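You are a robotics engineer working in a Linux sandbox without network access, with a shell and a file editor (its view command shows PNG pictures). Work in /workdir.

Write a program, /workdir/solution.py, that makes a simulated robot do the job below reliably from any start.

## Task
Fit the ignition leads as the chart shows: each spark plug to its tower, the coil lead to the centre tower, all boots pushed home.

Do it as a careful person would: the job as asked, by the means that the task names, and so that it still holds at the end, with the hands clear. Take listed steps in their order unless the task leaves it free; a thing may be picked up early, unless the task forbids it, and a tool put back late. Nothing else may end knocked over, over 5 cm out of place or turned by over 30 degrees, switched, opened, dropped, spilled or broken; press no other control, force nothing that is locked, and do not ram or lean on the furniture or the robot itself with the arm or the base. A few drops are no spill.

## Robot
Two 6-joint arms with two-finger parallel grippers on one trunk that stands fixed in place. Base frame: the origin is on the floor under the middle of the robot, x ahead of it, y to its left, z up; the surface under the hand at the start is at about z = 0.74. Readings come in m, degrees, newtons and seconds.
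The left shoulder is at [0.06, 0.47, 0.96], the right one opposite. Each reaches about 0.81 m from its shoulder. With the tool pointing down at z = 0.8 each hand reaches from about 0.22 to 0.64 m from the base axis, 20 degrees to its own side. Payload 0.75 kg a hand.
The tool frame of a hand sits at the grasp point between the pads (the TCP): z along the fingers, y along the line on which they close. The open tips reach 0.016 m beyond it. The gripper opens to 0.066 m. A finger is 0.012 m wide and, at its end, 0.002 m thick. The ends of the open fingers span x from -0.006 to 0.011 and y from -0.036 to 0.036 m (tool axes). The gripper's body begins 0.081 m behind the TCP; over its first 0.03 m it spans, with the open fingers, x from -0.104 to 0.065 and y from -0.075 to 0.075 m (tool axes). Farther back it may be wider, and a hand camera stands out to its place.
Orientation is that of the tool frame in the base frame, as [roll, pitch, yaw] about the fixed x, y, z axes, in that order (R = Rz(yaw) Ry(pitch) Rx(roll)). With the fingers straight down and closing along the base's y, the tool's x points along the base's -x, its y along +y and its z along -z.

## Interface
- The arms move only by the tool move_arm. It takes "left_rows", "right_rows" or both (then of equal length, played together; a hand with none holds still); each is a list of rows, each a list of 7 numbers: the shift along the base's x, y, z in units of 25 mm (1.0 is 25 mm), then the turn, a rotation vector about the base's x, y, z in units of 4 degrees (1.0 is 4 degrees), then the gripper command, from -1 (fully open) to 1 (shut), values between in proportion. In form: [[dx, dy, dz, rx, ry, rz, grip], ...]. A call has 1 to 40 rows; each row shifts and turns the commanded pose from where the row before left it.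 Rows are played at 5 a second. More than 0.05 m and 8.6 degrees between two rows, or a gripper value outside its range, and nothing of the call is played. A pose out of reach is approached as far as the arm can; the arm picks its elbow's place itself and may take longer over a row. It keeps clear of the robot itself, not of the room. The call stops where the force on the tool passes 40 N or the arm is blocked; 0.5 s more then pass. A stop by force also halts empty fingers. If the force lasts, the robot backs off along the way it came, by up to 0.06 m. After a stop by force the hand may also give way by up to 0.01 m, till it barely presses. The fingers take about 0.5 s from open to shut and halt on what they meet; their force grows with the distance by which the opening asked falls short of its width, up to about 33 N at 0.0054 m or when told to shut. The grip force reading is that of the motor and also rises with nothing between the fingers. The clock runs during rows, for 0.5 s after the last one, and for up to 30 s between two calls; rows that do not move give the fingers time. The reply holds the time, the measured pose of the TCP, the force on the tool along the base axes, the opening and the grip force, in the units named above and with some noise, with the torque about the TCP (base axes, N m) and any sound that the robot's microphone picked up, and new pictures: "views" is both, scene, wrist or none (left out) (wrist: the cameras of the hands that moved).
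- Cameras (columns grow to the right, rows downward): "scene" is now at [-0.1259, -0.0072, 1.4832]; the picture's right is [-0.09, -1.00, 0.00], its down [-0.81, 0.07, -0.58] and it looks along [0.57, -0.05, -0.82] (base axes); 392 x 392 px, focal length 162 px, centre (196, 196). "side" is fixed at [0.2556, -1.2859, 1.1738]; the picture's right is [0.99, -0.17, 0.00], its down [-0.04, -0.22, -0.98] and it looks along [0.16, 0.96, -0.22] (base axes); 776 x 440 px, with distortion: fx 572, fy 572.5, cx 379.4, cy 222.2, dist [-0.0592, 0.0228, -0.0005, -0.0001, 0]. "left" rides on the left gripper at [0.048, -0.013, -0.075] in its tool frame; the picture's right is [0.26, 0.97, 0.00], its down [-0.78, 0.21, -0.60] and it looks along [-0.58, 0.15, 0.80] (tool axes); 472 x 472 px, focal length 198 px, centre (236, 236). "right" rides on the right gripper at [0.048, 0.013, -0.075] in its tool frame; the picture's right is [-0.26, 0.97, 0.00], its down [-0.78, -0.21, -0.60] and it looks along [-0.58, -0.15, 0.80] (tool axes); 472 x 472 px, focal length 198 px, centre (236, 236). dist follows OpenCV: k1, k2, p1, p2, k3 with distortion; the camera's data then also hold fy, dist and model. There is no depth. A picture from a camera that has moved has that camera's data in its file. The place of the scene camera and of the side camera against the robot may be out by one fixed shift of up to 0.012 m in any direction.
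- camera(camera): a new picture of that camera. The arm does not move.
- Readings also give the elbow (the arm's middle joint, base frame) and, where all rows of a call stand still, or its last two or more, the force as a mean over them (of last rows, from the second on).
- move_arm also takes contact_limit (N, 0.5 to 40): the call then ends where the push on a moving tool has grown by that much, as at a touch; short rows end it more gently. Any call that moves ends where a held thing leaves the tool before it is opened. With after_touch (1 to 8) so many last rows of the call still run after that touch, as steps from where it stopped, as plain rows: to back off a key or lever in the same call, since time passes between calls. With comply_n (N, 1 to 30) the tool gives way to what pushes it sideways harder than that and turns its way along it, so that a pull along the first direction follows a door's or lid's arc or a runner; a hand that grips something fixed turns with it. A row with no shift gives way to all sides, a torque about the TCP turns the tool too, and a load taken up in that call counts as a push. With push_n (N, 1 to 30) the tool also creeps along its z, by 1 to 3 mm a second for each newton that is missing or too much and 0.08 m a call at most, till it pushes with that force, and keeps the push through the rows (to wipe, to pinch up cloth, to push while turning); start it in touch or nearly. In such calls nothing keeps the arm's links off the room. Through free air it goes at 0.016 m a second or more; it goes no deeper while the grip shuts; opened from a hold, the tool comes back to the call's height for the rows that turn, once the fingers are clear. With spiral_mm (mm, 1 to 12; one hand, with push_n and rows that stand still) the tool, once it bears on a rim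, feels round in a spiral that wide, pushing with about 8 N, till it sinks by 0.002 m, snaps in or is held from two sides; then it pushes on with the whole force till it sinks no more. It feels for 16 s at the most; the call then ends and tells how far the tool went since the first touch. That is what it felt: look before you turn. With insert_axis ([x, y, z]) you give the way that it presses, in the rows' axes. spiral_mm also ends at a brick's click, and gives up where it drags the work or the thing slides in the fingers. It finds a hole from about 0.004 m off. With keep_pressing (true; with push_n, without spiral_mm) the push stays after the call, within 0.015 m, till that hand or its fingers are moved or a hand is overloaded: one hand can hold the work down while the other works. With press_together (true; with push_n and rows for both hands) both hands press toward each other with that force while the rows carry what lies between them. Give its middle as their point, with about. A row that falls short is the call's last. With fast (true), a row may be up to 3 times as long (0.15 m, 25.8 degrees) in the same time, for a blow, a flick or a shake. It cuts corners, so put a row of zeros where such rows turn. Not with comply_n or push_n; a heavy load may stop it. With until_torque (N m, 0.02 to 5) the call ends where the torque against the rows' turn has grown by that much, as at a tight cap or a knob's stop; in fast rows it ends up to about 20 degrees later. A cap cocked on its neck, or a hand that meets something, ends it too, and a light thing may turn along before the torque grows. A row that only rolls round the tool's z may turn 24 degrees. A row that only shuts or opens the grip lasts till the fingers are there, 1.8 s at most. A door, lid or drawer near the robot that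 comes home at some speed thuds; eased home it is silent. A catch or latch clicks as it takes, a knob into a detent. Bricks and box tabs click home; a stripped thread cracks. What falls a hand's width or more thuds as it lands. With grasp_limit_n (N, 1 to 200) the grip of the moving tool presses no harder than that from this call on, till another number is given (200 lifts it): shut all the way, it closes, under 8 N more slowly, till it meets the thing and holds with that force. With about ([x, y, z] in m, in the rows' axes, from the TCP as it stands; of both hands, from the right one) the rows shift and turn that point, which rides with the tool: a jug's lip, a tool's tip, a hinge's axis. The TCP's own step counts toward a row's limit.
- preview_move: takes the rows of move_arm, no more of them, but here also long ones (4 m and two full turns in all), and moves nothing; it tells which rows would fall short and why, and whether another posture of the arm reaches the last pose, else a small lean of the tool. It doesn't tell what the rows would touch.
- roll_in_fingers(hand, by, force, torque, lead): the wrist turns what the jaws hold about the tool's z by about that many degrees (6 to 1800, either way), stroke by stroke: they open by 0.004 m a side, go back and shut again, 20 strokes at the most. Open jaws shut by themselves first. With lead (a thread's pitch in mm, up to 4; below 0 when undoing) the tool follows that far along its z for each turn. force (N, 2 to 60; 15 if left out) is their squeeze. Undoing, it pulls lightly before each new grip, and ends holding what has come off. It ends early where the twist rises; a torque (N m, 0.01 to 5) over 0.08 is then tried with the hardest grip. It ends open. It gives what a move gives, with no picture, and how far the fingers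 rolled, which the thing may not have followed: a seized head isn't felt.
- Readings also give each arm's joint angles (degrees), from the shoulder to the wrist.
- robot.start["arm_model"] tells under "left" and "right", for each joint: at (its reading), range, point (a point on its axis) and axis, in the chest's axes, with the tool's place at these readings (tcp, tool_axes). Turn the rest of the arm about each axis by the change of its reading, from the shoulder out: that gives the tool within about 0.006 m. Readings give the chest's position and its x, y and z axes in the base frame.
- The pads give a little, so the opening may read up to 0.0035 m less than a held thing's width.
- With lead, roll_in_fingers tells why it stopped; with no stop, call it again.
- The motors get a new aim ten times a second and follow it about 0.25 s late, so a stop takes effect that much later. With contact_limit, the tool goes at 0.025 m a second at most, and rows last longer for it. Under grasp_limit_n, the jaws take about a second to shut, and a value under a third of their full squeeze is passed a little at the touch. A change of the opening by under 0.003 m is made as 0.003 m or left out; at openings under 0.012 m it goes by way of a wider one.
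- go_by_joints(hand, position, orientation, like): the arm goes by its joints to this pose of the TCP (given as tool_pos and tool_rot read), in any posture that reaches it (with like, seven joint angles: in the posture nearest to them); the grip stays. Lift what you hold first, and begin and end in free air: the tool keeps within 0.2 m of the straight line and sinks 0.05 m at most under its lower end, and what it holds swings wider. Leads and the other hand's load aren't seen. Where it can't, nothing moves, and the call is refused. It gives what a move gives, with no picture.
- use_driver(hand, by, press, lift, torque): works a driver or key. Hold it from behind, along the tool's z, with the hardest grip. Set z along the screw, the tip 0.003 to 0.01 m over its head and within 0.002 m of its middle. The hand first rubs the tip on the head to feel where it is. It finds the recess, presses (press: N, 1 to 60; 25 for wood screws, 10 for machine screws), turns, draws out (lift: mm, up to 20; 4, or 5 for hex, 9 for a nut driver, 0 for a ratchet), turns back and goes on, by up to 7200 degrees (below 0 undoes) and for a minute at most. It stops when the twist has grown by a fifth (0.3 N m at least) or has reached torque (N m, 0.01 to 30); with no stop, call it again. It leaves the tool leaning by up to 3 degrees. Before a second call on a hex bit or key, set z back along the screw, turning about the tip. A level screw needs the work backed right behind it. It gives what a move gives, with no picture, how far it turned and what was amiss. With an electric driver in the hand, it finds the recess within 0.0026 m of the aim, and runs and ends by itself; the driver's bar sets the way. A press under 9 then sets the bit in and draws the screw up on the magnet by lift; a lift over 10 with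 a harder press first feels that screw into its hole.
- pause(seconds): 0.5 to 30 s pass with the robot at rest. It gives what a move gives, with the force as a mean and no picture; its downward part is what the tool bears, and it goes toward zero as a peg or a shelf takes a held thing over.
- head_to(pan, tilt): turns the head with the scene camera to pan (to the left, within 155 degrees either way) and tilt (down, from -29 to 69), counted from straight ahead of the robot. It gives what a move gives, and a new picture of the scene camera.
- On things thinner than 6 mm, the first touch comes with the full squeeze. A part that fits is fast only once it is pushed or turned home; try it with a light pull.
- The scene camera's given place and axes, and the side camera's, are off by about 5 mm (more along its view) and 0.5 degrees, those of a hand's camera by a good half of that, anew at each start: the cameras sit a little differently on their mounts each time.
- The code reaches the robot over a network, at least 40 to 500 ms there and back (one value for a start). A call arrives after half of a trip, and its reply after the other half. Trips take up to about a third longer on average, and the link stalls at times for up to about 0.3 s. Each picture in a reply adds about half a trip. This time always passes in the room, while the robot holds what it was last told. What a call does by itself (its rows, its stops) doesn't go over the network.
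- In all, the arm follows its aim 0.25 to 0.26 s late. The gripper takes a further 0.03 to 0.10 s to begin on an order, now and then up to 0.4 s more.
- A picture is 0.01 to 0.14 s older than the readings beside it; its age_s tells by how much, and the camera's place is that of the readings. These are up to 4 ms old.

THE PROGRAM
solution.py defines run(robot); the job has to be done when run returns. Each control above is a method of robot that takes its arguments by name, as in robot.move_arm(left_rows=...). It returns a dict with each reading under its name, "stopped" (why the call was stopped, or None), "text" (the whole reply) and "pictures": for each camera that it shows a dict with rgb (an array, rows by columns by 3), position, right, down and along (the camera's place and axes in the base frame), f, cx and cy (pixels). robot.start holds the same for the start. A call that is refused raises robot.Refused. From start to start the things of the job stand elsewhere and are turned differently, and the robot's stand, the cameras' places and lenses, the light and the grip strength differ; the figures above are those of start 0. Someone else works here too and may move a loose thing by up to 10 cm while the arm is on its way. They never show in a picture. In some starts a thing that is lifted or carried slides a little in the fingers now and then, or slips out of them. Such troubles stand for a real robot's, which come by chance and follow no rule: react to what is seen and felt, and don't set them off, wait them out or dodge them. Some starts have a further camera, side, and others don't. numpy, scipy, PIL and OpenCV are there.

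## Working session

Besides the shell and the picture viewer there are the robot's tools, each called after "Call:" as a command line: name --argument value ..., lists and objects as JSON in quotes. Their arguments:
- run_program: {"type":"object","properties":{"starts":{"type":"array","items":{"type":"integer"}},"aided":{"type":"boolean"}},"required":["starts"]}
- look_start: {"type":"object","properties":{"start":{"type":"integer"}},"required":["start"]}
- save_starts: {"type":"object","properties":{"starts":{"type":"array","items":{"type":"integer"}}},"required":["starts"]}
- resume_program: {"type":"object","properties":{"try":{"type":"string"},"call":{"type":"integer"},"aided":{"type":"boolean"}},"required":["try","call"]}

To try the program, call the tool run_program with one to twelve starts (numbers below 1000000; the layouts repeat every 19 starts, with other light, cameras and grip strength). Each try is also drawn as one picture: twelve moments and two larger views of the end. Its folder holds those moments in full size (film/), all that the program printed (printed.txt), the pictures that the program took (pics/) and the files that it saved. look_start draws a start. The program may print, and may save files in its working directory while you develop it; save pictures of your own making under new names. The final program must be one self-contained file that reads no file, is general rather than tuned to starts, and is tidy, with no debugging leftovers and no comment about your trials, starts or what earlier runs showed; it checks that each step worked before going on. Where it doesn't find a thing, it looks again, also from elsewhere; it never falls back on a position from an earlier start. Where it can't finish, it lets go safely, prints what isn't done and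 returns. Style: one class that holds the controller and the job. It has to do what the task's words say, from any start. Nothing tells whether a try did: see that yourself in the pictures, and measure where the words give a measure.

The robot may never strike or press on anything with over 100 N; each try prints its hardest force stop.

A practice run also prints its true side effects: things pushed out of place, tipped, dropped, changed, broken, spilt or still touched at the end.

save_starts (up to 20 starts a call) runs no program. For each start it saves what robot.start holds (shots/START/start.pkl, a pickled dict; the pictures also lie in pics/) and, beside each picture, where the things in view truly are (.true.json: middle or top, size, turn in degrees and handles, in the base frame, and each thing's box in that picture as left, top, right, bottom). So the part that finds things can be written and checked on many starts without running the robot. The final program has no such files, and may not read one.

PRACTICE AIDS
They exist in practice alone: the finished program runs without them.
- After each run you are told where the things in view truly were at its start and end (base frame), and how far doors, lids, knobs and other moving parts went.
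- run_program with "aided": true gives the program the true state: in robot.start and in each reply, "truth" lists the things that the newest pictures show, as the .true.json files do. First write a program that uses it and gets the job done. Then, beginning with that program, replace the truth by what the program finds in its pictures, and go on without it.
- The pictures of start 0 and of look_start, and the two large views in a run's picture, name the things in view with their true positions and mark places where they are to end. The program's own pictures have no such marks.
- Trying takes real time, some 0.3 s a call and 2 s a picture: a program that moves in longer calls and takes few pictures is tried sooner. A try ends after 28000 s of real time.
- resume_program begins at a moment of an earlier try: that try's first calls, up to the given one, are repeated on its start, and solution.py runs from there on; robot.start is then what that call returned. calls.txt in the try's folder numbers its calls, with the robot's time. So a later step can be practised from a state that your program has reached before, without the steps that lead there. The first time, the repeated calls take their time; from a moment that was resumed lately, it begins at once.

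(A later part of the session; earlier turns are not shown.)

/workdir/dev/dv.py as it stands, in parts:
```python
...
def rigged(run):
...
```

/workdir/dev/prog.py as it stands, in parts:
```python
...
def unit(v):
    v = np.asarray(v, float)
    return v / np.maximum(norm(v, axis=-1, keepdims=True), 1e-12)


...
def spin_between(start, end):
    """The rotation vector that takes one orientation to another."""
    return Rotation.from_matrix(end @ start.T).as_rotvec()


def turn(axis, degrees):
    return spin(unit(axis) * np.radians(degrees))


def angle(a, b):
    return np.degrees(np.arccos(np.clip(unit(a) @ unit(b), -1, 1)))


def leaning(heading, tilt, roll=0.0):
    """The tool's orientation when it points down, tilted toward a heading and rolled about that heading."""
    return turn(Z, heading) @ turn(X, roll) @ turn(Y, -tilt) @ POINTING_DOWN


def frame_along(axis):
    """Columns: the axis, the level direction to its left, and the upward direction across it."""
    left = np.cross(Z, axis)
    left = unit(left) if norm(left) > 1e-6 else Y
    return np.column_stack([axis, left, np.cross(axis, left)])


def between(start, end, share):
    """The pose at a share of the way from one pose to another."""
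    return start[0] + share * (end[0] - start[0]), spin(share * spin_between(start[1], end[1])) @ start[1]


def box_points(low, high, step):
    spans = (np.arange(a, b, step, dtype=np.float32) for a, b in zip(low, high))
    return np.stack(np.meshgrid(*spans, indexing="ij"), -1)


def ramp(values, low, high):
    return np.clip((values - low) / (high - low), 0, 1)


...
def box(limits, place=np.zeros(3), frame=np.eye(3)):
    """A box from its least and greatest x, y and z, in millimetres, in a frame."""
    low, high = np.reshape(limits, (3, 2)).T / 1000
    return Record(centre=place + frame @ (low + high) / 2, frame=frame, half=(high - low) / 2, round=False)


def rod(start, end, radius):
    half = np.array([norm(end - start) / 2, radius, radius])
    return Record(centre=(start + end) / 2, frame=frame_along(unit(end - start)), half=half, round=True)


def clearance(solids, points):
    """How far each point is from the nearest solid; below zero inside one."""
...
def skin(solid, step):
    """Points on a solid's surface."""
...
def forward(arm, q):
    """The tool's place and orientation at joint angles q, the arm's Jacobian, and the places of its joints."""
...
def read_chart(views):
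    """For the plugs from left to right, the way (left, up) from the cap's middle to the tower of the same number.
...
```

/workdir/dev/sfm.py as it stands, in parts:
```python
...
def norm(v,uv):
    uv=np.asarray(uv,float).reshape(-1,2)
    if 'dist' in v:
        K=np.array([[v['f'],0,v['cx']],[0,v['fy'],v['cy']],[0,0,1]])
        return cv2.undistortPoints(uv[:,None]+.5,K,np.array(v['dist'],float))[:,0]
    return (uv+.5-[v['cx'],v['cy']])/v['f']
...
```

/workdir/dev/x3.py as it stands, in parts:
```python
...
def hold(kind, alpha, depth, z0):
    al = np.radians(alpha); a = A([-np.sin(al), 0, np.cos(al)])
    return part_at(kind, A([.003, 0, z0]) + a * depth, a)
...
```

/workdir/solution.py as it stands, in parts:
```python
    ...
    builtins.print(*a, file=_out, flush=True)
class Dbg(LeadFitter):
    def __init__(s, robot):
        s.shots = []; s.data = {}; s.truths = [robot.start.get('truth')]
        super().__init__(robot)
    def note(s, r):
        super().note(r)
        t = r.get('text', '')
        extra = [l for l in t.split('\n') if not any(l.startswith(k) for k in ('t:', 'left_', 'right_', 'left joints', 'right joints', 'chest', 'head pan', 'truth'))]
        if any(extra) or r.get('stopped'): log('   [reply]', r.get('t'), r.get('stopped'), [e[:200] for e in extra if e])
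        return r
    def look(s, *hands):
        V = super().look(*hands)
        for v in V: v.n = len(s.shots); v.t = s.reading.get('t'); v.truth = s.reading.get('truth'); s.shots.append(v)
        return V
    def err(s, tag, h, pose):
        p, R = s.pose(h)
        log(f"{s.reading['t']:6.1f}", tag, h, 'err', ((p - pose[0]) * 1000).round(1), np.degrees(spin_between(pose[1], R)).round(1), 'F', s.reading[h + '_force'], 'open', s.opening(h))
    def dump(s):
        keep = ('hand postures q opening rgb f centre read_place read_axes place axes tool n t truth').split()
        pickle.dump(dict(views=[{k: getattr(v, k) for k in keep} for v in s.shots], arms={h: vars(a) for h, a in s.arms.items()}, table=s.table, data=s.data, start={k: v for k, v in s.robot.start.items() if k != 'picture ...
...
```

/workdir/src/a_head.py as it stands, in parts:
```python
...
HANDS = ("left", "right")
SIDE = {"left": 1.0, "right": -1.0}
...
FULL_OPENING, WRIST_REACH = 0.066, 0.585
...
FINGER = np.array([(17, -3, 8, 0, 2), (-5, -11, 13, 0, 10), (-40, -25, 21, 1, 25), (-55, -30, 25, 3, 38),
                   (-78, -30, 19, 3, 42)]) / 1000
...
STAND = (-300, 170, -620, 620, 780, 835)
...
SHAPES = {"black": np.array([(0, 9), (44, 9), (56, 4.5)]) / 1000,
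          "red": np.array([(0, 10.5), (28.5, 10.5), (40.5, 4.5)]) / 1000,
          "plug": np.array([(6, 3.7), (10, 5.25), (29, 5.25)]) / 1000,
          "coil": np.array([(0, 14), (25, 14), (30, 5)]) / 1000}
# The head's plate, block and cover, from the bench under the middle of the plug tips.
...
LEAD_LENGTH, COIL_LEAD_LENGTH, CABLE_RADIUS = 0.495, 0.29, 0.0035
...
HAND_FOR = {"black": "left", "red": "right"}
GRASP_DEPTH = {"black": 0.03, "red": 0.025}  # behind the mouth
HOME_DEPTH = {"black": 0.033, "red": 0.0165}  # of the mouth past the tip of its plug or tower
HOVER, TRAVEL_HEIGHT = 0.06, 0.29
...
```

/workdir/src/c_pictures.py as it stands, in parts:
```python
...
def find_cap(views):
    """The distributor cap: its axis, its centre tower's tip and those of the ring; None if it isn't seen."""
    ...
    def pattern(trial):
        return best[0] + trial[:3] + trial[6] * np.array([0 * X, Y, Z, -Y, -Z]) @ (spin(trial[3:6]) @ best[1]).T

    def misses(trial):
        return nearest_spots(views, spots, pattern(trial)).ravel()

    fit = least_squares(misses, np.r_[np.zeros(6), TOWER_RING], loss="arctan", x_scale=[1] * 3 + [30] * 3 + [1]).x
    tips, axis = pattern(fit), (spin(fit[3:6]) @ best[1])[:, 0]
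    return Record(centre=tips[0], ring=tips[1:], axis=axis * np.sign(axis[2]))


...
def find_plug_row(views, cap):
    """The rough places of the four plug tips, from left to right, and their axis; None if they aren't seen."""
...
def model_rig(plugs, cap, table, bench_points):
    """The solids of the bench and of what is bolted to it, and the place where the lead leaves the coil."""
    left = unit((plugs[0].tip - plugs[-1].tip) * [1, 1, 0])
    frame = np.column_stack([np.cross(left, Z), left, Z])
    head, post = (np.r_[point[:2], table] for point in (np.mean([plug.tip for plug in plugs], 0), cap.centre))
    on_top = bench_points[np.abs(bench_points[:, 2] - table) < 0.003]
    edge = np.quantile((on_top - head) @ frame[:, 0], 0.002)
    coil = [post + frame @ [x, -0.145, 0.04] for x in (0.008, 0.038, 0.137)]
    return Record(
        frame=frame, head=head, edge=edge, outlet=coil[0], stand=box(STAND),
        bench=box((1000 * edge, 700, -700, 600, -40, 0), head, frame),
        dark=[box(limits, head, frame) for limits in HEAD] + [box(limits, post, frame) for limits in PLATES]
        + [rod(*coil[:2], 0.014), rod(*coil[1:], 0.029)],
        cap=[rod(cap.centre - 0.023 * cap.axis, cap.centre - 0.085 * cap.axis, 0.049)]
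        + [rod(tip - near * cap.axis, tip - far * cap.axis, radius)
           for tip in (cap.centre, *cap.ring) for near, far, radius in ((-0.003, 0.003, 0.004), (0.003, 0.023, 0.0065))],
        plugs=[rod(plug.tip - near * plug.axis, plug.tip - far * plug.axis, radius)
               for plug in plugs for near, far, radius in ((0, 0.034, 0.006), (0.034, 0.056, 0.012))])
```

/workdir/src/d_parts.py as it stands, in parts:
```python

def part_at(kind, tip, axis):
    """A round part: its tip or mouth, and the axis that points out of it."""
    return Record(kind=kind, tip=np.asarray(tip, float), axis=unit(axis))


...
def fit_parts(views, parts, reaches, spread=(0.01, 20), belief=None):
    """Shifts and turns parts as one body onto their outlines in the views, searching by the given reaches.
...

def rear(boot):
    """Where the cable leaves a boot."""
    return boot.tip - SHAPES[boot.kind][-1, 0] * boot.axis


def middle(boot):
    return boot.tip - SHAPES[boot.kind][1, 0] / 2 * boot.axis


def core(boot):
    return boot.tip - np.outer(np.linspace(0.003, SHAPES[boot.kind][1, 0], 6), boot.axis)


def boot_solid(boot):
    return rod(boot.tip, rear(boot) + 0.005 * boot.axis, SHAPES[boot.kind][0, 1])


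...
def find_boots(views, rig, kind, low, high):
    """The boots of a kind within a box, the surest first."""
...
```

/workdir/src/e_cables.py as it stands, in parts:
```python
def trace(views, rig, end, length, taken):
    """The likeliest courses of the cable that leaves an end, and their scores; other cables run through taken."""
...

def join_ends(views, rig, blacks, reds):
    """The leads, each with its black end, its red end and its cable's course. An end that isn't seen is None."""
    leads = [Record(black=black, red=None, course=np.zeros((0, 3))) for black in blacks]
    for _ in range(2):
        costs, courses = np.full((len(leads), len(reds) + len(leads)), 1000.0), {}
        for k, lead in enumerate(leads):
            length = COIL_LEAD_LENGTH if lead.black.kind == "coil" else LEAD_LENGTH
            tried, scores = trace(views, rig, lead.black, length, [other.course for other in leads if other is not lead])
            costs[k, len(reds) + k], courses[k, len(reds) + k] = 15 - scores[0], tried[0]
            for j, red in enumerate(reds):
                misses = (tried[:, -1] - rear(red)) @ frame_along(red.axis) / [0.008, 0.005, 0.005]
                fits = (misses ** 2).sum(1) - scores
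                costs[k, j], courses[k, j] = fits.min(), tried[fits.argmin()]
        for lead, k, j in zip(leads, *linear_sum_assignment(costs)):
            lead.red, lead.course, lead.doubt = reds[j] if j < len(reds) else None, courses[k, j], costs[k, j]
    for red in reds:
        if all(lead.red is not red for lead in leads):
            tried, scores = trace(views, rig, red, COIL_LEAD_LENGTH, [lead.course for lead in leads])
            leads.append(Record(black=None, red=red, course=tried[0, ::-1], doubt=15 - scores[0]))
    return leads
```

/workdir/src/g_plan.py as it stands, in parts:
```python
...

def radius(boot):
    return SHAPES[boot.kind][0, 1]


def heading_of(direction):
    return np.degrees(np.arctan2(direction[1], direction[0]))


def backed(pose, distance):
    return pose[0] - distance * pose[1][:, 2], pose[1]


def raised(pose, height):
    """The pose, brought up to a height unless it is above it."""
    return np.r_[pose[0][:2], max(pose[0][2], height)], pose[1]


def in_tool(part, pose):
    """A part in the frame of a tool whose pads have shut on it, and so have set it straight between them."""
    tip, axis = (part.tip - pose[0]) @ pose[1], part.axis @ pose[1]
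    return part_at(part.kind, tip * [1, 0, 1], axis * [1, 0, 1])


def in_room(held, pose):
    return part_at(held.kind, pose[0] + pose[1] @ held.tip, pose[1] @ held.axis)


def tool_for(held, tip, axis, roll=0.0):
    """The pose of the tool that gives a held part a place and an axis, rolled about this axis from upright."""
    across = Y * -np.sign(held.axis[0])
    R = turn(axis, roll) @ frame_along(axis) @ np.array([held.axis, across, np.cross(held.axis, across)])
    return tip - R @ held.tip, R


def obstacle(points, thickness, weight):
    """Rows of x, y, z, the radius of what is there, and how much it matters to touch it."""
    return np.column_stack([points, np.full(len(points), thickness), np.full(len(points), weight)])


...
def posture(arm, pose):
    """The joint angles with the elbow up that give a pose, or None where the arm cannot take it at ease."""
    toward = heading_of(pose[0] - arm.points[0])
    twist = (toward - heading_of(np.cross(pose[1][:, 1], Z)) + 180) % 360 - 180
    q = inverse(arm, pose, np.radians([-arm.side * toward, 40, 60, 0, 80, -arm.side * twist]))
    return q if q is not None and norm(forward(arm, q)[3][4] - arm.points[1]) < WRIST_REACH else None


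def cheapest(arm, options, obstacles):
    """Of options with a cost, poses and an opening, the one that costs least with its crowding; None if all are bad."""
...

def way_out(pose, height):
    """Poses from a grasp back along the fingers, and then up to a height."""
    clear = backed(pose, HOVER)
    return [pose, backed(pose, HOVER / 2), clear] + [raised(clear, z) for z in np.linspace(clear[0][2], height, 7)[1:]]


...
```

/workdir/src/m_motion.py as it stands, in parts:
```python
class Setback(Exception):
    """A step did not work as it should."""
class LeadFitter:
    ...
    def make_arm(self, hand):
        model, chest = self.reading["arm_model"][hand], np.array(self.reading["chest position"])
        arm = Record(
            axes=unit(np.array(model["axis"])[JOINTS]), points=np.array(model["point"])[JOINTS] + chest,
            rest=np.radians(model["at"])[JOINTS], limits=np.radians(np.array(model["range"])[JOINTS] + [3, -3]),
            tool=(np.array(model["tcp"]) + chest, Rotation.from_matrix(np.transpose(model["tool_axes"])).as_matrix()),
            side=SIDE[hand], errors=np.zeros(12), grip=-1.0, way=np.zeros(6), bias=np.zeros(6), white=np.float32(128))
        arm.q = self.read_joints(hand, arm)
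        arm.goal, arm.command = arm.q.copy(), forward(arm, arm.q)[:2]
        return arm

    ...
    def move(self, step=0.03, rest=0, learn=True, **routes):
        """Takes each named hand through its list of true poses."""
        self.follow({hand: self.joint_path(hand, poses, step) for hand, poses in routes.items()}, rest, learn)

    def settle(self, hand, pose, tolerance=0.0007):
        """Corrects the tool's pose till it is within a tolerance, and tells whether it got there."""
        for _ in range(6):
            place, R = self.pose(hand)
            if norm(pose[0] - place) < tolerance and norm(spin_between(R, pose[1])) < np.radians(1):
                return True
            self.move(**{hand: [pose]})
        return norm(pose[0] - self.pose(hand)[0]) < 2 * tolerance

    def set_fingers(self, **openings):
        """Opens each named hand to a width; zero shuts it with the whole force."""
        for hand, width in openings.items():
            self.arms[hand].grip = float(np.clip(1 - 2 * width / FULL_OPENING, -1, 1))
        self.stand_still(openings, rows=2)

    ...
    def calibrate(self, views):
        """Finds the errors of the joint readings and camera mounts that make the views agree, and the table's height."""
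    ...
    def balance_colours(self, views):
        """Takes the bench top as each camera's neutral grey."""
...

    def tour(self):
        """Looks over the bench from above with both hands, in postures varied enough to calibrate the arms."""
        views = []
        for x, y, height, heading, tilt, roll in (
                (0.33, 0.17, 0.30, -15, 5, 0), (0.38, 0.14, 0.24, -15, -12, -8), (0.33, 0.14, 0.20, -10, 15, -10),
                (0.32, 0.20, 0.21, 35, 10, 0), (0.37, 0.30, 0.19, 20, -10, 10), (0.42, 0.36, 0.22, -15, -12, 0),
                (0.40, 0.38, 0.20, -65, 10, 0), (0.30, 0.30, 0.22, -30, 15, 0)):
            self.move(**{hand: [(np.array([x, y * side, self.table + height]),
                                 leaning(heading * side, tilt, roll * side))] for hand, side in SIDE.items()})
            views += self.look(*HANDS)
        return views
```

View /workdir/v/ins.png

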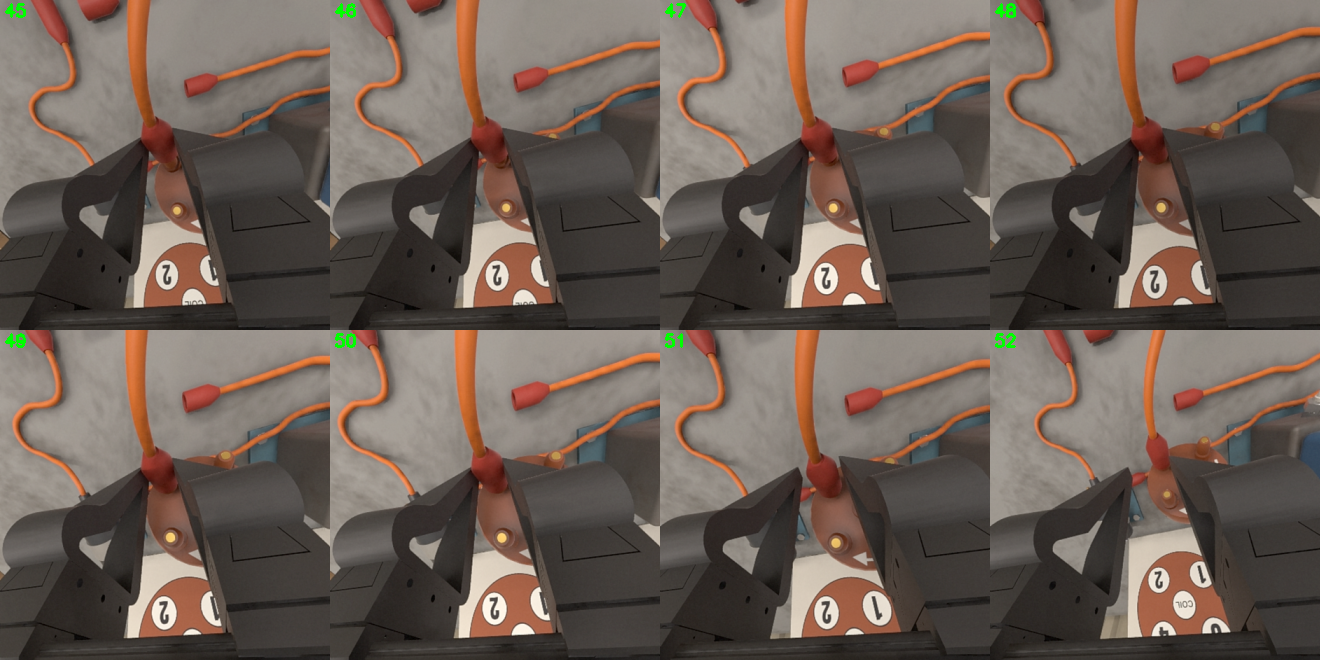

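```bash
cd /workdir && python3 - <<'E'
p='src/e_cables.py'; t=open(p).read()
a=t.index('def join_ends')
t=t[:a]+'''def join_ends(views, rig, blacks, reds):
    """The leads, each with its cable's course from black to red, and those of its two ends that are seen."""
    leads = [Record(ends={"black": black}, course=np.zeros((0, 3))) for black in blacks]
    for _ in range(2):
        costs, courses = np.full((len(leads), len(reds) + len(leads)), 1000.0), {}
        for k, (lead, black) in enumerate(zip(leads, blacks)):
            length = COIL_LEAD_LENGTH if black.kind == "coil" else LEAD_LENGTH
            tried, scores = trace(views, rig, black, length, [other.course for other in leads if other is not lead])
            costs[k, len(reds) + k], courses[k, len(reds) + k] = 15 - scores[0], tried[0]
            for j, red in enumerate(reds):
                misses = (tried[:, -1] - rear(red)) @ frame_along(red.axis) / [0.008, 0.005, 0.005]
                fits = (misses ** 2).sum(1) - scores
                costs[k, j], courses[k, j] = fits.min(), tried[fits.argmin()]
        partners = linear_sum_assignment(costs)[1]
        for k, (lead, j) in enumerate(zip(leads, partners)):
            lead.course, lead.doubt = courses[k, j], costs[k, j]
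    for j, red in enumerate(reds):
        if j in partners:
            leads[list(partners).index(j)].ends["red"] = red
        else:
            tried, scores = trace(views, rig, red, COIL_LEAD_LENGTH, [lead.course for lead in leads])
            leads.append(Record(ends={"red": red}, course=tried[0, ::-1], doubt=15 - scores[0]))
    return leads


def spine(lead):
    """Points along a lead's cable and boots."""
    return np.vstack([lead.course] + [core(end) for end in lead.ends.values()])


def lies_over(upper, lower):
    gaps = spine(upper)[:, None] - spine(lower)
    rises = gaps[norm(gaps[..., :2], axis=-1) < 0.008, 2]
    return len(rises) > 0 and rises.mean() > 0.002


def top_down(leads):
    """The leads in the order in which they can be lifted off; of those that are free, the farthest comes first."""
    order, left = [], list(range(len(leads)))
    over = np.array([[lies_over(upper, lower) for lower in leads] for upper in leads])
    while left:
        order.append(min(left, key=lambda k: over[left, k].sum() - leads[k].course[:, 0].mean()))
        left.remove(order[-1])
    return [leads[k] for k in order]
'''
open(p,'w').write(t)

p='src/g_plan.py'; t=open(p).read()
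a=t.index('def way_out')
t=t[:a]+'''def way_out(rig, pose, front=1.0):
    """Poses from a grasp back along the fingers, then toward the robot as far as front, and up."""
    place, R = backed(pose, HOVER)
    clear = np.r_[min(place[0], front), place[1:]], R
    return [pose, backed(pose, HOVER / 2), (place, R), between((place, R), clear, 0.5)] + [
        raised(clear, height) for height in np.linspace(place[2], rig.travel, 6)]


def grasp_pose(rig, part, grasp):
    """The tool's pose for a grasp of a part, as deep as the bench allows, and how far the tips reach past its axis."""
    R, point = frame_along(part.axis) @ grasp.lean, part.tip - GRASP_DEPTH[part.kind] * part.axis
    tips = np.array([(x - 0.003, side * (grasp.opening / 2 + 0.002), 0) for x in FINGER[0, 1:3] for side in (1, -1)])
    room = clearance([rig.bench], point + tips @ R.T).min() + (0.001 if part.kind == "cable" else -0.001)
    bite = min(0.008, room / max(-R[2, 2], 0.3))
    return (point - R @ [0.003, 0, FINGER[0, 0] - bite], R), bite


def grasps_of(rig, part, slant_costs, skews, fronts):
    """The ways to take a part: with the fingers at a slant to its axis, skewed across it and rolled about it."""
    for slant, skew, roll in product(slant_costs, skews, (0, -8, 8, -16, 16)):
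        askew = np.radians(abs((skew + 90) % 180 - 90))
        grasp = Record(part=part, lean=leaning(skew, 90 - slant, roll),
                       opening=(2 * radius(part) + 0.012 * np.sin(askew)) / np.cos(askew) + 0.013)
        pose, bite = grasp_pose(rig, part, grasp)
        cost = slant_costs[slant] + 2.5 * askew + 0.7 * (abs(skew) > 90) + abs(roll) / 30 + 1.5 * ramp(bite, 0.007, 0.002)
        for front in fronts if bite > 0.002 else ():
            yield Record(**vars(grasp), cost=cost + 0.2 * (front < 1), poses=way_out(rig, pose, front))


def held_at(kind, slant):
    """A boot in the tool's frame, as it is held with the fingers at a slant to its axis."""
    axis = turn(Y, -slant) @ Z
    return part_at(kind, [0.003, 0, FINGER[0, 0] - 0.007] + GRASP_DEPTH[kind] * axis, axis)


def pushing_pose(held, socket, depth, roll):
    """The tool's pose when the held boot's mouth is a depth past the tip of a plug or tower."""
    return tool_for(held, socket.tip - depth * socket.axis, -socket.axis, roll)


def pushes_of(rig, held, socket):
    """The ways to push a held boot home: with the gripper rolled to either side about it."""
    for roll in range(-45, 76, 5):
        home, wait = (pushing_pose(held, socket, depth, roll) for depth in (HOME_DEPTH[held.kind], -0.025))
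        yield Record(roll=roll, cost=abs(roll) / 100, opening=2 * radius(held) + 0.002,
                     poses=[home, backed(home, HOVER / 2), backed(home, HOVER), wait, raised(wait, wait[0][2] + 0.05)])


def lead_obstacles(lead):
    """A lead as obstacles. One that is fitted stands clear of the bench, and gives way."""
    fitted = all(end.fixed for end in lead.ends.values())
    cable = np.vstack([lead.course, (lead.course[1:] + lead.course[:-1]) / 2])
    return np.vstack([obstacle(cable, CABLE_RADIUS, 0.4 if fitted else 2)]
                     + [obstacle(core(end), radius(end), 3) for end in lead.ends.values()])


def handy(rig, boot):
    """Whether a boot lies to its hand's side of the rig, where fitted leads will not stand over it."""
    side, (ahead, _, height) = SIDE[HAND_FOR[boot.kind]], (middle(boot) - rig.head) @ rig.frame
    return bool(rig.edge + 0.005 < ahead < -0.06 and height < 0.04 and side * (middle(boot)[1] - rig.centre) > 0.235
                and side * boot.axis[1] > 0.8)


def free_spot(rig, boot, above, below):
    """A handy place for a boot's middle, clear of the other leads and on the same side of those that lie above."""
    side, now = SIDE[HAND_FOR[boot.kind]], middle(boot)
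    line = box_points((rig.edge + 0.018, side * 0.27 + rig.centre - rig.head[1] - 0.015, radius(boot)),
                      (-0.068, side * 0.27 + rig.centre - rig.head[1] + 0.016, radius(boot) + 0.001), 0.005)
    spots = rig.head + line.reshape(-1, 3) @ rig.frame.T
    costs = 5 * np.abs(spots[:, 0] - now[0]) + 8 * spots[:, 0] + 15 * np.abs(side * (spots[:, 1] - rig.centre) - 0.27)
    for lead, crossing_cost in [(lead, 3) for lead in above] + [(lead, 0.3) for lead in below]:
        others, points = lead_obstacles(lead), spine(lead)
        offsets = np.abs(spots[:, None] - others[:, :3]) - [0, 0.025, 0]
        gaps = norm(np.maximum(offsets, 0), axis=-1) - others[:, 3] - radius(boot)
        costs += (others[:, 4] * ramp(gaps, 0.018, 0) ** 2).max(1)
        across, along = points[np.argsort(points[:, 1]), :2].T
        costs += crossing_cost * ((spots[:, 0] > np.interp(spots[:, 1], along, across))
                                  != (now[0] > np.interp(now[1], along, across)))
    return spots[costs.argmin()]
'''
open(p,'w').write(t)

p='src/c_pictures.py'; t=open(p).read()
t=t.replace('''    return Record(
        frame=frame, head=head, edge=edge, outlet=coil[0], stand=box(STAND),''','''    rig = Record(
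        frame=frame, head=head, edge=edge, centre=(plugs[0].tip[1] + cap.centre[1]) / 2, travel=table + TRAVEL_HEIGHT,
        coil=part_at("coil", coil[1], frame[:, 0], fixed=True), stand=box(STAND),''')
t=t.rstrip()+'''
    rig.skin = np.vstack([skin(solid, 0.004) for solid in rig.cap + rig.plugs] + [skin(solid, 0.008) for solid in rig.dark])
    return rig
'''
t=t.replace('"""The solids of the bench and of what is bolted to it, and the place where the lead leaves the coil."""','"""The bench and what is bolted to it, as solids and as points on their skin."""')
open(p,'w').write(t)

p='src/d_parts.py'; t=open(p).read()
t=t.replace('''def part_at(kind, tip, axis):
    """A round part: its tip or mouth, and the axis that points out of it."""
    return Record(kind=kind, tip=np.asarray(tip, float), axis=unit(axis))''','''def part_at(kind, tip, axis, fixed=False):
    """A round part: its tip or mouth, and the axis that points out of it."""
    return Record(kind=kind, tip=np.asarray(tip, float), axis=unit(axis), fixed=fixed)''')
t=t.replace("rear(boot) + 0.005 * boot.axis, SHAPES[boot.kind][0, 1])","rear(boot) + 0.005 * boot.axis, radius(boot))")
t=t.replace('def rear(boot):','''def radius(part):
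    return SHAPES[part.kind][0, 1]


def rear(boot):''')
open(p,'w').write(t)
p='src/g_plan.py'; t=open(p).read()
t=t.replace('''def radius(boot):
    return SHAPES[boot.kind][0, 1]


''','')
open(p,'w').write(t)
p='src/a_head.py'; t=open(p).read()
t=t.replace('''(30, 5)]) / 1000}''','''(30, 5)]) / 1000,
          "cable": np.array([(0, 3.5)]) / 1000}''').replace('"red": 0.025}  # behind','"red": 0.025, "cable": 0.0}  # behind')
open(p,'w').write(t)

p='src/m_motion.py'; t=open(p).read()
a=t.index('    def settle'); b=t.index('    def set_fingers')
t=t[:a]+'''    def travel(self, **routes):
        """Takes each named hand up, across over everything, and through its list of true poses."""
        for hand, poses in routes.items():
            arm = self.arms[hand]
            start, end = (raised(pose, self.table + TRAVEL_HEIGHT) for pose in (self.pose(hand), poses[0]))
            postures = [q for pose in (start, end) for q in [posture(arm, pose)] if q is not None] or [arm.q]
            halfway = (start[0] + end[0]) / 2, forward(arm, np.mean(postures, 0))[1]
            routes[hand] = [start, halfway, end, *poses]
        self.move(step=0.04, **routes)

'''+t[b:]
t=t.replace("bias=np.zeros(6), white","bias=np.zeros(6), held=None, white")
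a=t.index('    def tour')
t=t[:a]+'''    def look_from(self, stations):
        """Pictures from both hands at stations: x, y, height over the bench, heading, tilt and roll for each hand."""
        views = []
        for station in stations:
            self.move(step=0.04, **{hand: [(np.array([x, y, self.table + height]), leaning(*lean))]
                                    for hand, (x, y, height, *lean) in zip(HANDS, station)})
            views += self.look(*HANDS)
        return views
'''
open(p,'w').write(t)
p='src/a_head.py'; t=open(p).read()
t+='''

def mirrored(*stations):
    return [(station, np.multiply(station, [1, -1, 1, -1, 1, -1])) for station in stations]


# Where the hands look from. The tour is varied enough to calibrate the arms; the overview keeps above fitted leads.
TOUR = mirrored((0.33, 0.17, 0.30, -15, 5, 0), (0.38, 0.14, 0.24, -15, -12, -8), (0.33, 0.14, 0.20, -10, 15, -10),
                (0.32, 0.20, 0.21, 35, 10, 0), (0.37, 0.30, 0.19, 20, -10, 10), (0.42, 0.36, 0.22, -15, -12, 0),
                (0.40, 0.38, 0.20, -65, 10, 0), (0.30, 0.30, 0.22, -30, 15, 0))
CLOSE_UP = [((0.43, 0.22, 0.19, -20, -15, 0), (0.45, -0.28, 0.19, 35, 0, 0)),
            ((0.38, 0.18, 0.12, 0, 10, -10), (0.45, -0.22, 0.18, 0, 10, 0)),
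            ((0.37, 0.05, 0.13, -10, 12, -20), (0.48, -0.22, 0.20, 0, -10, 15)),
            ((0.42, 0.07, 0.19, -30, -5, -15), (0.44, -0.19, 0.19, -25, 5, 0))]
OVERVIEW = mirrored((0.28, 0.33, 0.29, -15, 0, 0), (0.38, 0.35, 0.29, -15, -28, 0), (0.36, 0.14, 0.29, -10, -28, -8),
                    (0.27, 0.14, 0.29, -10, 0, -8))
'''
open(p,'w').write(t)
E
cat > src/n_job.py <<'E'

    def survey(self):
        """Calibrates the arms, finds the plugs and towers, and reads from the chart which belong together."""
        views = self.look_from(TOUR)
        self.calibrate(views)
        self.balance_colours(views)
        views += self.look_from(CLOSE_UP)
        bench_points = self.calibrate(views)
        cap, ways = find_cap(views), read_chart(views)
        row = cap and find_plug_row(views, cap)
        if not row or ways is None:
            raise Setback("the cap, the plugs or the chart are not seen")
        plugs = fit_parts(views, [part_at("plug", tip, row.axis) for tip in row.tips], (0.004, 0.003, 0.002, 0.001))
        self.rig = model_rig(plugs, cap, self.table, bench_points)
        ring = (cap.ring - cap.centre) @ frame_along(-cap.axis)[:, 1:]
        jobs = {(0, 0): Record(name="the coil lead", sockets={"red": part_at("tower", cap.centre, cap.axis)})}
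        for number, (plug, way) in enumerate(zip(plugs, ways), 1):
            tower = part_at("tower", cap.ring[(ring @ way).argmax()], cap.axis)
            jobs[tuple(way)] = Record(name=f"the lead of plug {number}", sockets={"red": tower, "black": plug})
        self.jobs = [jobs[way] for way in TOWER_ORDER]
        for job in self.jobs:
            job.boots = {}

    def take_stock(self):
        """Looks over the bench for the loose boots, and traces the cables between all boots."""
        self.travel(**{hand: [(np.array([0.28, 0.33 * side, self.rig.travel]), leaning(-15 * side, 0))]
                       for hand, side in SIDE.items()})
        self.set_fingers(left=FULL_OPENING, right=FULL_OPENING)
        self.views, ends = self.look_from(OVERVIEW), {}
        low, high = self.rig.head + [-0.3, -0.62, -0.12], self.rig.head + [0.16, 0.5, 0.22]
        for kind in HAND_FOR:
            seated = [job.boots[kind] for job in self.jobs if kind in job.boots]
            loose = [boot for boot in find_boots(self.views, self.rig, kind, low, high)
                     if clearance(map(boot_solid, seated), core(boot)).min() > 0.003]
            ends[kind] = (seated + loose)[:sum(kind in job.sockets for job in self.jobs)]
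        self.leads = join_ends(self.views, self.rig, ends["black"] + [self.rig.coil], ends["red"])

    # ----------------------------------------------------------------------------------------- planning

    def obstacles(self, lead, socket=None):
        """Everything that a hand should keep clear of while it works on a lead, or pushes it onto a socket."""
        points = self.rig.skin
        if socket:
            points = points[clearance([rod(socket.tip + 0.01 * socket.axis, socket.tip - 0.035 * socket.axis, 0.01)],
                                      points) > 0]
        return [obstacle(points, 0, 10)] + [lead_obstacles(other) for other in self.leads if other is not lead]

    def front(self):
        """How near the robot a lead must be to rise past those that are fitted."""
        arcs = [lead.course[:, 0].min() for lead in self.leads if all(end.fixed for end in lead.ends.values())]
        return max(min(arcs + [self.rig.head[0] - 0.07]) - 0.05, 0.22)

    def plan_push(self, lead, held, socket):
        return cheapest(self.arms[HAND_FOR[held.kind]], pushes_of(self.rig, held, socket), self.obstacles(lead, socket))

    def plan_fitting_grasp(self, lead, kind, socket):
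        """The best grasp of a lead's boot from which it can be pushed onto a socket; None if there is none."""
        pushes = {slant: self.plan_push(lead, held_at(kind, slant), socket) for slant in range(50, 76, 5)}
        slant_costs = {slant: push.cost + abs(slant - 57) / 50 for slant, push in pushes.items() if push}
        grasps = grasps_of(self.rig, lead.ends[kind], slant_costs, (0, -12, 12), (1.0, self.front()))
        return cheapest(self.arms[HAND_FOR[kind]], grasps, self.obstacles(lead))

    def plan_dragging_grasp(self, lead, kind):
        """The best grasp of a lead's boot, or of the cable near it, for moving it; None if there is none."""
        course, boot = lead.course[::1 if kind == "black" else -1], lead.ends[kind]
        parts = [(0, boot)] + [(1.5 + k / 6, part_at("cable", course[k], course[k - 1] - course[k + 1]))
                               for k in range(3, 25, 3)]
        grasps = (grasp for cost, part in parts for grasp in grasps_of(
            self.rig, part, {slant: cost + abs(slant - 75) / 60 for slant in (35, 55, 75, 95, 120)},
            (0, -20, 20, -40, 40, 180, 145, -145), (1.0,)))
        return cheapest(self.arms[HAND_FOR[kind]], grasps, self.obstacles(lead))

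    # ----------------------------------------------------------------------------------------- handling

    def pick(self, grasps):
        """Takes hold with each named hand, after a last look whether the boot is still where it was seen."""
        self.travel(**{hand: grasp.poses[:1:-1] for hand, grasp in grasps.items()})
        parts = {hand: grasp.part for hand, grasp in grasps.items()}
        for view in self.look(*grasps):
            part = parts[view.hand]
            if part.kind != "cable":
                near = fit_parts([view], [part], (0.005, 0.003, 0.002), spread=(0.002, 4))[0]
                if near.found < 0.5 or near.seen < 20:
                    raise Setback(f"a {part.kind} boot is no longer where it was seen")
                parts[view.hand] = near
        self.set_fingers(**{hand: grasp.opening for hand, grasp in grasps.items()})
        poses = {hand: grasp_pose(self.rig, parts[hand], grasp)[0] for hand, grasp in grasps.items()}
        for distance in (0.03, 0.015, 0):
            self.move(step=0.01, learn=distance > 0, **{hand: [backed(pose, distance)] for hand, pose in poses.items()})
        self.set_fingers(**dict.fromkeys(grasps, 0))
        for hand, part in parts.items():
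            self.arms[hand].held = in_tool(part, self.pose(hand))
        self.check_holds()

    def check_holds(self):
        for hand, arm in self.arms.items():
            if arm.held and not radius(arm.held) * 0.9 - 0.001 < self.opening(hand) < 2 * radius(arm.held) + 0.003:
                raise Setback(f"the {hand} hand has no good hold of its {arm.held.kind} part")

    def carry(self, step=0.03, learn=True, **routes):
        """Moves hands that hold something, and checks that they still do."""
        self.move(step=step, learn=learn, **routes)
        self.check_holds()

    def held_part(self, hand):
        return in_room(self.arms[hand].held, self.pose(hand))

    def release(self, *hands):
        """Lets go, and backs off along the fingers."""
        held = {hand: self.arms[hand].held for hand in hands}
        self.set_fingers(**{hand: 2 * radius(part) + 0.007 for hand, part in held.items()})
        for hand in hands:
            self.arms[hand].held = None
        self.move(step=0.015, **{hand: [backed(self.pose(hand), HOVER)] for hand in hands})

    def drag(self, lead, kind, grasp, spot):
        """Moves one end of a lead over the bench, till its boot lies at a spot."""
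        hand = HAND_FOR[kind]
        outward, behind = Y * SIDE[hand], norm(grasp.part.tip - lead.ends[kind].tip)
        self.pick({hand: grasp})
        held, height = self.arms[hand].held, self.table + 0.045 + behind / 3
        start = raised(backed(self.pose(hand), 0.02), height)
        end = tool_for(held, spot + (SHAPES[kind][1, 0] / 2 - behind) * outward + 0.003 * Z, outward)
        across = np.array([end[0][0], start[0][1], start[0][2]]), between(start, end, 0.5)[1]
        self.carry(step=0.02, **{hand: [start, across, raised(end, height)]})
        self.carry(step=0.015, learn=False, **{hand: [raised(end, self.table + 0.019)]})
        self.release(hand)

    def stretched(self, centre, across, span):
        """The poses of both hands when they hold a lead straight, with a span between its boots."""
        return {hand: tool_for(arm.held, centre + arm.side * (span / 2 + SHAPES[arm.held.kind][-1, 0]) * across,
                               arm.side * across) for hand, arm in self.arms.items()}

    def span(self):
        return rear(self.held_part("left")) - rear(self.held_part("right"))

    def lift_lead(self):
        """Lifts a lead by both boots, makes sure that they are of one lead, and raises it past those fitted."""
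        self.carry(step=0.02, **{hand: [raised(self.pose(hand), self.table + 0.06)] for hand in HANDS})
        across = unit(self.span() * [1, 1, 0])
        centre = np.r_[(rear(self.held_part("right")) + self.span() / 2)[:2], self.table + 0.06]
        for span in LEAD_LENGTH + np.arange(-0.02, 0.045, 0.006):
            self.carry(step=0.02, learn=span < LEAD_LENGTH - 0.012,
                       **{hand: [pose] for hand, pose in self.stretched(centre, across, span).items()})
            if span > LEAD_LENGTH and span - norm(self.span()) > 0.01:
                break
        else:
            raise Setback("the two boots are not of one lead")
        slack, front = LEAD_LENGTH - 0.015, self.front()
        stages = [self.stretched(centre, across, slack), self.stretched(np.r_[front, centre[1:]], Y, slack),
                  self.stretched(np.array([front, self.rig.centre, self.rig.travel - 0.05]), Y, slack)]
        self.carry(**{hand: [stage[hand] for stage in stages] for hand in HANDS})

    def push_home(self, job, kind, roll):
        """Pushes the held boot onto its socket till it snaps."""
        hand, socket = HAND_FOR[kind], job.sockets[kind]
        held, home = self.arms[hand].held, HOME_DEPTH[kind]
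        for depth in (-0.016, -0.009, -0.004):
            self.carry(step=0.008, **{hand: [pushing_pose(held, socket, depth, roll)]})
        snapped = False
        for depth in np.arange(0, home + 0.024, 0.004):
            self.carry(learn=False, **{hand: [pushing_pose(held, socket, depth, roll)]})
            if snapped:
                break
            snapped = "snap" in self.reading["text"]
        reached = (socket.tip - self.held_part(hand).tip) @ socket.axis
        self.carry(learn=False, **{hand: [pushing_pose(held, socket, reached + 0.002, roll)]})
        if not snapped:
            raise Setback(f"the {kind} boot of {job.name} did not snap home")
        job.boots[kind] = part_at(kind, socket.tip - home * socket.axis, -socket.axis, fixed=True)
        self.release(hand)

    def fit(self, job, lead, grasps):
        """Takes a lead by its loose boots, brings them before their sockets, and pushes them home."""
        self.pick({HAND_FOR[kind]: grasp for kind, grasp in grasps.items()})
        rolls, routes = {}, {}
        for kind in grasps:
            hand = HAND_FOR[kind]
            push = self.plan_push(lead, self.arms[hand].held, job.sockets[kind])
            if not push:
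                raise Setback(f"the {kind} boot is held so that it cannot be pushed home")
            rolls[kind], routes[hand] = push.roll, push.poses[:-3:-1]
        if len(grasps) == 2:
            self.lift_lead()
        else:
            start, end = raised(self.pose(hand), self.table + 0.06), routes[hand][0]
            sideways = tool_for(self.arms[hand].held, np.array([0.37, start[0][1] / 2 + end[0][1] / 2, end[0][2]]), Y)
            self.carry(**{hand: [start, sideways]})
        self.carry(**{hand: route[:1] for hand, route in routes.items()})
        self.carry(step=0.015, **{hand: route[1:] for hand, route in routes.items()})
        for kind, roll in rolls.items():
            self.push_home(job, kind, roll)

    # ------------------------------------------------------------------------------------------ the job

    def lay_handy(self, lead, kind, order):
        """Moves one end of a lead to a handy place; tells whether there was a grasp for that."""
        grasp, rank = self.plan_dragging_grasp(lead, kind), [id(other) for other in order].index(id(lead))
        if grasp:
            above, below = order[:rank], [other for other in self.leads if all(other is not o for o in order[:rank + 1])]
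            self.drag(lead, kind, grasp, free_spot(self.rig, lead.ends[kind], above, below))
        return grasp is not None

    def advance(self, job):
        """Does the next thing toward a job: lays a loose lead handy, or fits one."""
        loose = top_down([lead for lead in self.leads if not any(end.fixed for end in lead.ends.values())])
        for lead in loose:
            for kind, boot in sorted(lead.ends.items(), key=lambda end: SIDE[HAND_FOR[end[0]]] * end[1].tip[1]):
                if not handy(self.rig, boot) and self.lay_handy(lead, kind, loose):
                    return
        begun = [self.rig.coil] if "black" not in job.sockets else job.boots.values()
        own = [lead for lead in self.leads if any(end is boot for end in lead.ends.values() for boot in begun)]
        for lead in own or loose:
            if len(lead.ends) == 2:
                grasps = {kind: self.plan_fitting_grasp(lead, kind, socket)
                          for kind, socket in job.sockets.items() if kind not in job.boots}
                if all(grasps.values()):
                    return self.fit(job, lead, grasps)
                if any(self.lay_handy(lead, kind, own or loose) for kind, grasp in grasps.items() if not grasp):
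                    return
        raise Setback(f"nothing that is seen can be taken for {job.name}")

    def put_down(self):
        """Lays down whatever the hands hold."""
        for hand, arm in self.arms.items():
            if arm.held:
                self.release(hand)

    def run(self):
        self.survey()
        for _ in range(20):
            try:
                self.take_stock()
                undone = [job for job in self.jobs if len(job.boots) < len(job.sockets)]
                if not undone:
                    return
                self.advance(undone[0])
            except Setback as setback:
                print(setback)
                self.put_down()
E
sed -i 's/^MOST_COST = 8.0.*/&\nTOWER_ORDER = (1, -1), (-1, -1), (1, 1), (0, 0), (-1, 1)  # as (left, up): no boot then bars the way to a later one/' src/a_head.py
cat > dev/dbg.py <<'E'


import pickle, time, traceback, builtins
np.set_printoptions(precision=4, suppress=True, linewidth=170)
_out = None
def log(*a):
    global _out
    if _out is None: _out = open('log.txt', 'w')
    builtins.print(*a, file=_out, flush=True)
def mm(v): return '[' + ' '.join(f'{x*1000:.1f}' for x in np.ravel(v)) + ']'
def cm(v): return '[' + ' '.join(f'{x*1000:.0f}' for x in np.ravel(v)) + ']'
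def print(*a): log('PRINT', *a); builtins.print(*[str(x)[:90] for x in a])
def bdesc(b): return f"{b.kind[0]}{cm(middle(b) if b.kind != 'cable' else b.tip)}h{heading_of(b.axis):.0f}e{np.degrees(np.arcsin(b.axis[2])):.0f}" + ('F' if b.fixed else f"s{getattr(b, 'sureness', 0):.2f}")
class Dbg(LeadFitter):
    def __init__(s, robot):
        s.shots = []; s.data = dict(stocks=[], moves=[], films=[]); s.tag = ''; s.verbose = False
        super().__init__(robot)
    def L(s, *a): log(f"{s.reading['t']:6.1f}", *a)
    def note(s, r):
        super().note(r)
        t = r.get('text', '')
        extra = [l for l in t.split('\n') if not any(l.startswith(k) for k in ('t:', 'left_', 'right_', 'left joints', 'right joints', 'chest', 'head pan', 'truth', 'picture', 'Picture'))]
        if any(extra) or r.get('stopped'): s.L('   [reply]', r.get('stopped'), [e[:160] for e in extra if e])
        return r
    def look(s, *hands):
        V = super().look(*hands)
        for v in V: v.n = len(s.shots); v.t = s.reading.get('t'); v.truth = s.reading.get('truth'); v.tag = s.tag; v.held = s.arms[v.hand].held; s.shots.append(v)
        return V
    def follow(s, paths, *a, **k):
        super().follow(paths, *a, **k)
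        for h in paths:
            arm = s.arms[h]; g = forward(arm, arm.goal + arm.errors[:6])[:2]; p, R = s.pose(h)
            s.data['moves'].append((s.reading['t'], h, s.tag, arm.q.copy(), arm.command, s.reading[h + '_force'], s.reading[h + '_moment'], s.opening(h), arm.bias.copy()))
            if s.verbose: s.L('     ', s.tag, h[0], 'at', cm(p), 'err', mm(p - g[0]), np.degrees(spin_between(g[1], R)).round(1), 'F', np.round(s.reading[h + '_force']), 'op', s.opening(h))
    def film(s, tag):
        s.data['films'].append((s.reading['t'], tag, s.robot.camera(camera='scene')['pictures']['scene']['rgb']))
    def staged(name, verbose=False):
        def f(s, *a, **k):
            old = s.tag, s.verbose; s.tag, s.verbose = name, verbose
            try: return getattr(LeadFitter, name)(s, *a, **k)
            finally: s.tag, s.verbose = old
        return f
    for _n in ('survey', 'travel'): locals()[_n] = staged(_n)
    for _n in ('lift_lead', 'release', 'put_down'): locals()[_n] = staged(_n, True)
    def take_stock(s, *a, **k):
        t = time.process_time(); Dbg.staged('take_stock')(s, *a, **k)
        s.L('STOCK', len(s.data['stocks']), f'cpu {time.process_time()-t:.0f}s views', s.views[0].n, '-', s.views[-1].n)
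        for l in s.leads: log('        ', f'{l.doubt:3.0f}', *map(bdesc, l.ends.values()))
        s.data['stocks'].append(([v.n for v in s.views], [dict(course=l.course, doubt=l.doubt, ends={k: vars(e) for k, e in l.ends.items()}) for l in s.leads]))
    def pick(s, grasps):
        for h, g in grasps.items():
            R = g.poses[0][1]; s.L('PICK', h, bdesc(g.part), f'cost {g.cost:.1f} slant {angle(R[:,2], g.part.axis):.0f} head {heading_of(np.cross(R[:,1],Z)):.0f} roll {np.degrees(np.arcsin(R[2,1])):.0f} front {g.poses[-1][0][0]:.3f}')
        try: Dbg.staged('pick', True)(s, grasps)
        finally:
            for h in grasps:
                H = s.arms[h].held
                if H: s.L('   held', h, mm(H.tip - GRASP_DEPTH[H.kind] * H.axis), f'slant {angle(H.axis, Z):.0f}', s.opening(h))
            s.tag = 'picked'; s.look(*grasps)
    def drag(s, lead, kind, grasp, spot):
        s.L('DRAG', bdesc(lead.ends[kind]), '->', cm(spot)); Dbg.staged('drag', True)(s, lead, kind, grasp, spot)
    def fit(s, job, *a):
        s.L('FIT', job.name); Dbg.staged('fit', True)(s, job, *a)
    def push_home(s, job, kind, roll):
        s.L('PUSH', kind, roll); s.tag = 'wait'; s.look(HAND_FOR[kind]); s.film('push')
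        try: Dbg.staged('push_home', True)(s, job, kind, roll)
        finally: s.tag = 'pushed'; s.look(HAND_FOR[kind])
    def dump(s):
        keep = ('hand postures q opening rgb f centre read_place read_axes place axes tool n t truth tag held').split()
        pickle.dump(dict(views=[{k: getattr(v, k) for k in keep} for v in s.shots], arms={h: vars(a) for h, a in s.arms.items()}, table=s.table, data=s.data,
                         rig=getattr(s, 'rig', None), jobs=getattr(s, 'jobs', None), start={k: v for k, v in s.robot.start.items() if k != 'pictures'}), open('dump.pkl', 'wb'))
def run(robot):
    s = Dbg(robot)
    try: experiment(s)
    except Exception: log(traceback.format_exc()); builtins.print(traceback.format_exc()[-400:])
    finally: s.dump()
E
cat > dev/x4.py <<'E'
def experiment(s):
    s.run()
E
dev/build.sh x4.py; cd dev
cat > t.py <<'E'
from dv import *
exec(open('dbg.py').read().split('class Dbg')[0].replace('def print','def _p'))
for st in (2,3,5,7,11,13,14,16):
    s,V=rigged(f'007_start{st}'); R=s.rig; W=[V[k] for k in (0,1,2,3,4,5,8,9,10,11,14,15)]
    B={kind:find_boots(W,R,kind,np.array(lo),np.array(hi)) for kind,lo,hi in (('black',(.15,-.1,.66),(.62,.58,.86)),('red',(.15,-.58,.66),(.62,.1,.86)))}
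    s.leads=join_ends(W,R,B['black']+[R.coil],B['red']); print(st, R.centre, R.edge)
    loose=top_down(s.leads[:4])
    for i,l in enumerate(loose):
        for kind,b in l.ends.items():
            if not handy(R,b):
                t=time.time(); g=s.plan_dragging_grasp(l,kind); t=time.time()-t
                sp=free_spot(R,b,loose[:i],loose[i+1:]+s.leads[4:])
                if g: Q=g.poses[0][1]; print('  ',i,bdesc(b),'->',cm(sp[:2]),f'{t:.1f}s',g.part.kind,f'{norm(g.part.tip-b.tip):.2f} cost {g.cost:.1f} slant {angle(Q[:,2], g.part.axis):.0f} head {heading_of(np.cross(Q[:,1],Z)):.0f} roll {np.degrees(np.arcsin(Q[2,1])):.0f}')
                else: print('  ',i,bdesc(b),'none',f'{t:.1f}s')
E
python3 t.py 2>&1 | cut -c1-150
```

```text
2 -0.005792631868352716 -0.1787133115953467
   0 b[413 235 748]h101e-0s0.95 -> [326 254] 0.3s black 0.00 cost 1.7 slant 105 head -79 roll 0
   0 r[504 -302 749]h-77e0s0.95 -> [292 -291] 0.6s cable 0.07 cost 5.0 slant 51 head -36 roll -1
   1 r[238 -96 730]h-130e-18s0.93 -> [292 -291] 0.4s red 0.00 cost 0.0 slant 75 head -130 roll 0
   3 r[315 -226 750]h-89e-0s0.97 -> [292 -276] 0.3s red 0.00 cost 0.0 slant 75 head -89 roll 0
3 -0.008925127096332919 -0.17798427031358743
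   0 b[447 346 747]h91e1s0.95 -> [384 262] 0.4s black 0.00 cost 0.2 slant 75 head 91 roll 0
   0 r[435 -198 750]h-90e8s0.96 -> [370 -278] 0.4s red 0.00 cost 0.8 slant 75 head -89 roll 8
   1 b[431 221 749]h107e3s0.94 -> [384 262] 0.6s cable 0.09 cost 3.6 slant 75 head 93 roll -16
   1 r[533 -314 749]h-81e0s0.95 -> [370 -278] 1.3s red 0.00 cost 4.6 slant 105 head 99 roll -16
   3 r[309 -211 749]h-90e-0s0.94 -> [290 -278] 0.4s cable 0.07 cost 2.1 slant 75 head -90 roll 0
5 -0.004390984453734981 -0.17759029727268916
   0 b[449 328 751]h97e0s0.97 -> [295 266] 0.4s black 0.00 cost 0.0 slant 75 head 97 roll 0
   0 r[338 -183 753]h-121e1s0.88 -> [316 -274] 0.4s red 0.00 cost 2.2 slant 73 head -141 roll 8
   1 b[420 239 753]h98e6s0.95 -> [295 266] 0.3s black 0.00 cost 0.8 slant 120 head 98 roll 0
   1 r[476 -299 753]h-88e4s0.97 -> [386 -274] 0.3s red 0.00 cost 0.8 slant 120 head -88 roll 0
   3 r[312 -182 752]h-92e1s0.88 -> [296 -274] 0.4s cable 0.07 cost 2.2 slant 75 head -94 roll 0
7 -0.007715322878047867 -0.17750822210337472
   0 b[419 216 748]h90e0s0.84 -> [302 263] 0.3s black 0.00 cost 0.8 slant 120 head 90 roll 0
   0 r[421 -328 747]h-89e-2s0.63 -> [384 -277] 0.3s red 0.00 cost 0.0 slant 75 head -89 roll 0
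   1 r[390 -205 747]h-90e1s0.86 -> [384 -277] 0.3s red 0.00 cost 1.7 slant 75 head -90 roll 0
   3 r[321 -179 748]h-92e1s0.95 -> [299 -277] 0.2s red 0.00 cost 0.7 slant 75 head -92 roll 0
11 -0.0024383818733397095 -0.1742278318202898
   1 r[466 -108 749]h-79e0s0.95 -> [357 -273] 0.7s cable 0.13 cost 5.3 slant 95 head -75 roll 16
   2 b[276 328 748]h121e-2s0.85 -> [294 267] 0.3s black 0.00 cost 0.0 slant 75 head 121 roll 0
   2 r[453 -185 749]h-77e6s0.96 -> [357 -273] 0.3s red 0.00 cost 0.9 slant 75 head -76 roll 8
   3 r[302 -112 748]h-91e-4s0.95 -> [297 -273] 0.3s red 0.00 cost 0.8 slant 75 head -92 roll 8
13 0.0008246972131632779 -0.17670789610488583
   0 b[398 359 752]h66e-9s0.91 -> [289 274] 0.4s black 0.00 cost 0.0 slant 75 head 66 roll 0
   0 r[475 -136 753]h-52e3s0.95 -> [297 -261] 0.4s red 0.00 cost 1.5 slant 75 head -51 roll 16
   1 r[422 -219 752]h-87e1s0.95 -> [297 -261] 0.4s red 0.00 cost 1.2 slant 57 head -67 roll -0
   3 r[322 -144 751]h-88e1s0.95 -> [297 -261] 0.3s red 0.00 cost 0.0 slant 75 head -88 roll 0
14 0.002632358414392147 -0.17772323196908915
   0 b[410 355 748]h94e-0s0.93 -> [382 287] 0.3s black 0.00 cost 0.0 slant 75 head 94 roll 0
   0 r[454 -186 747]h-76e-15s0.96 -> [330 -284] 0.3s red 0.00 cost 1.2 slant 55 head -78 roll 8
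   1 r[410 -273 749]h-88e-1s0.92 -> [390 -268] 0.3s red 0.00 cost 0.3 slant 95 head -88 roll 0
16 -0.004961020967580776 -0.17911921038292056
   0 b[480 399 747]h87e1s0.93 -> [288 265] 0.3s black 0.00 cost 0.2 slant 75 head 87 roll 0
   0 r[213 -19 725]h-152e-20s0.90 -> [289 -275] 0.4s red 0.00 cost 0.0 slant 75 head -152 roll 0
   1 b[415 178 748]h96e0s0.92 -> [288 265] 0.3s black 0.00 cost 1.2 slant 75 head 96 roll -8
   1 r[481 -361 748]h-78e-3s0.89 -> [304 -275] 0.3s red 0.00 cost 2.0 slant 76 head -58 roll 1
   3 r[301 -173 749]h-93e1s0.93 -> [289 -275] 0.3s red 0.00 cost 0.0 slant 75 head -93 roll 0
```

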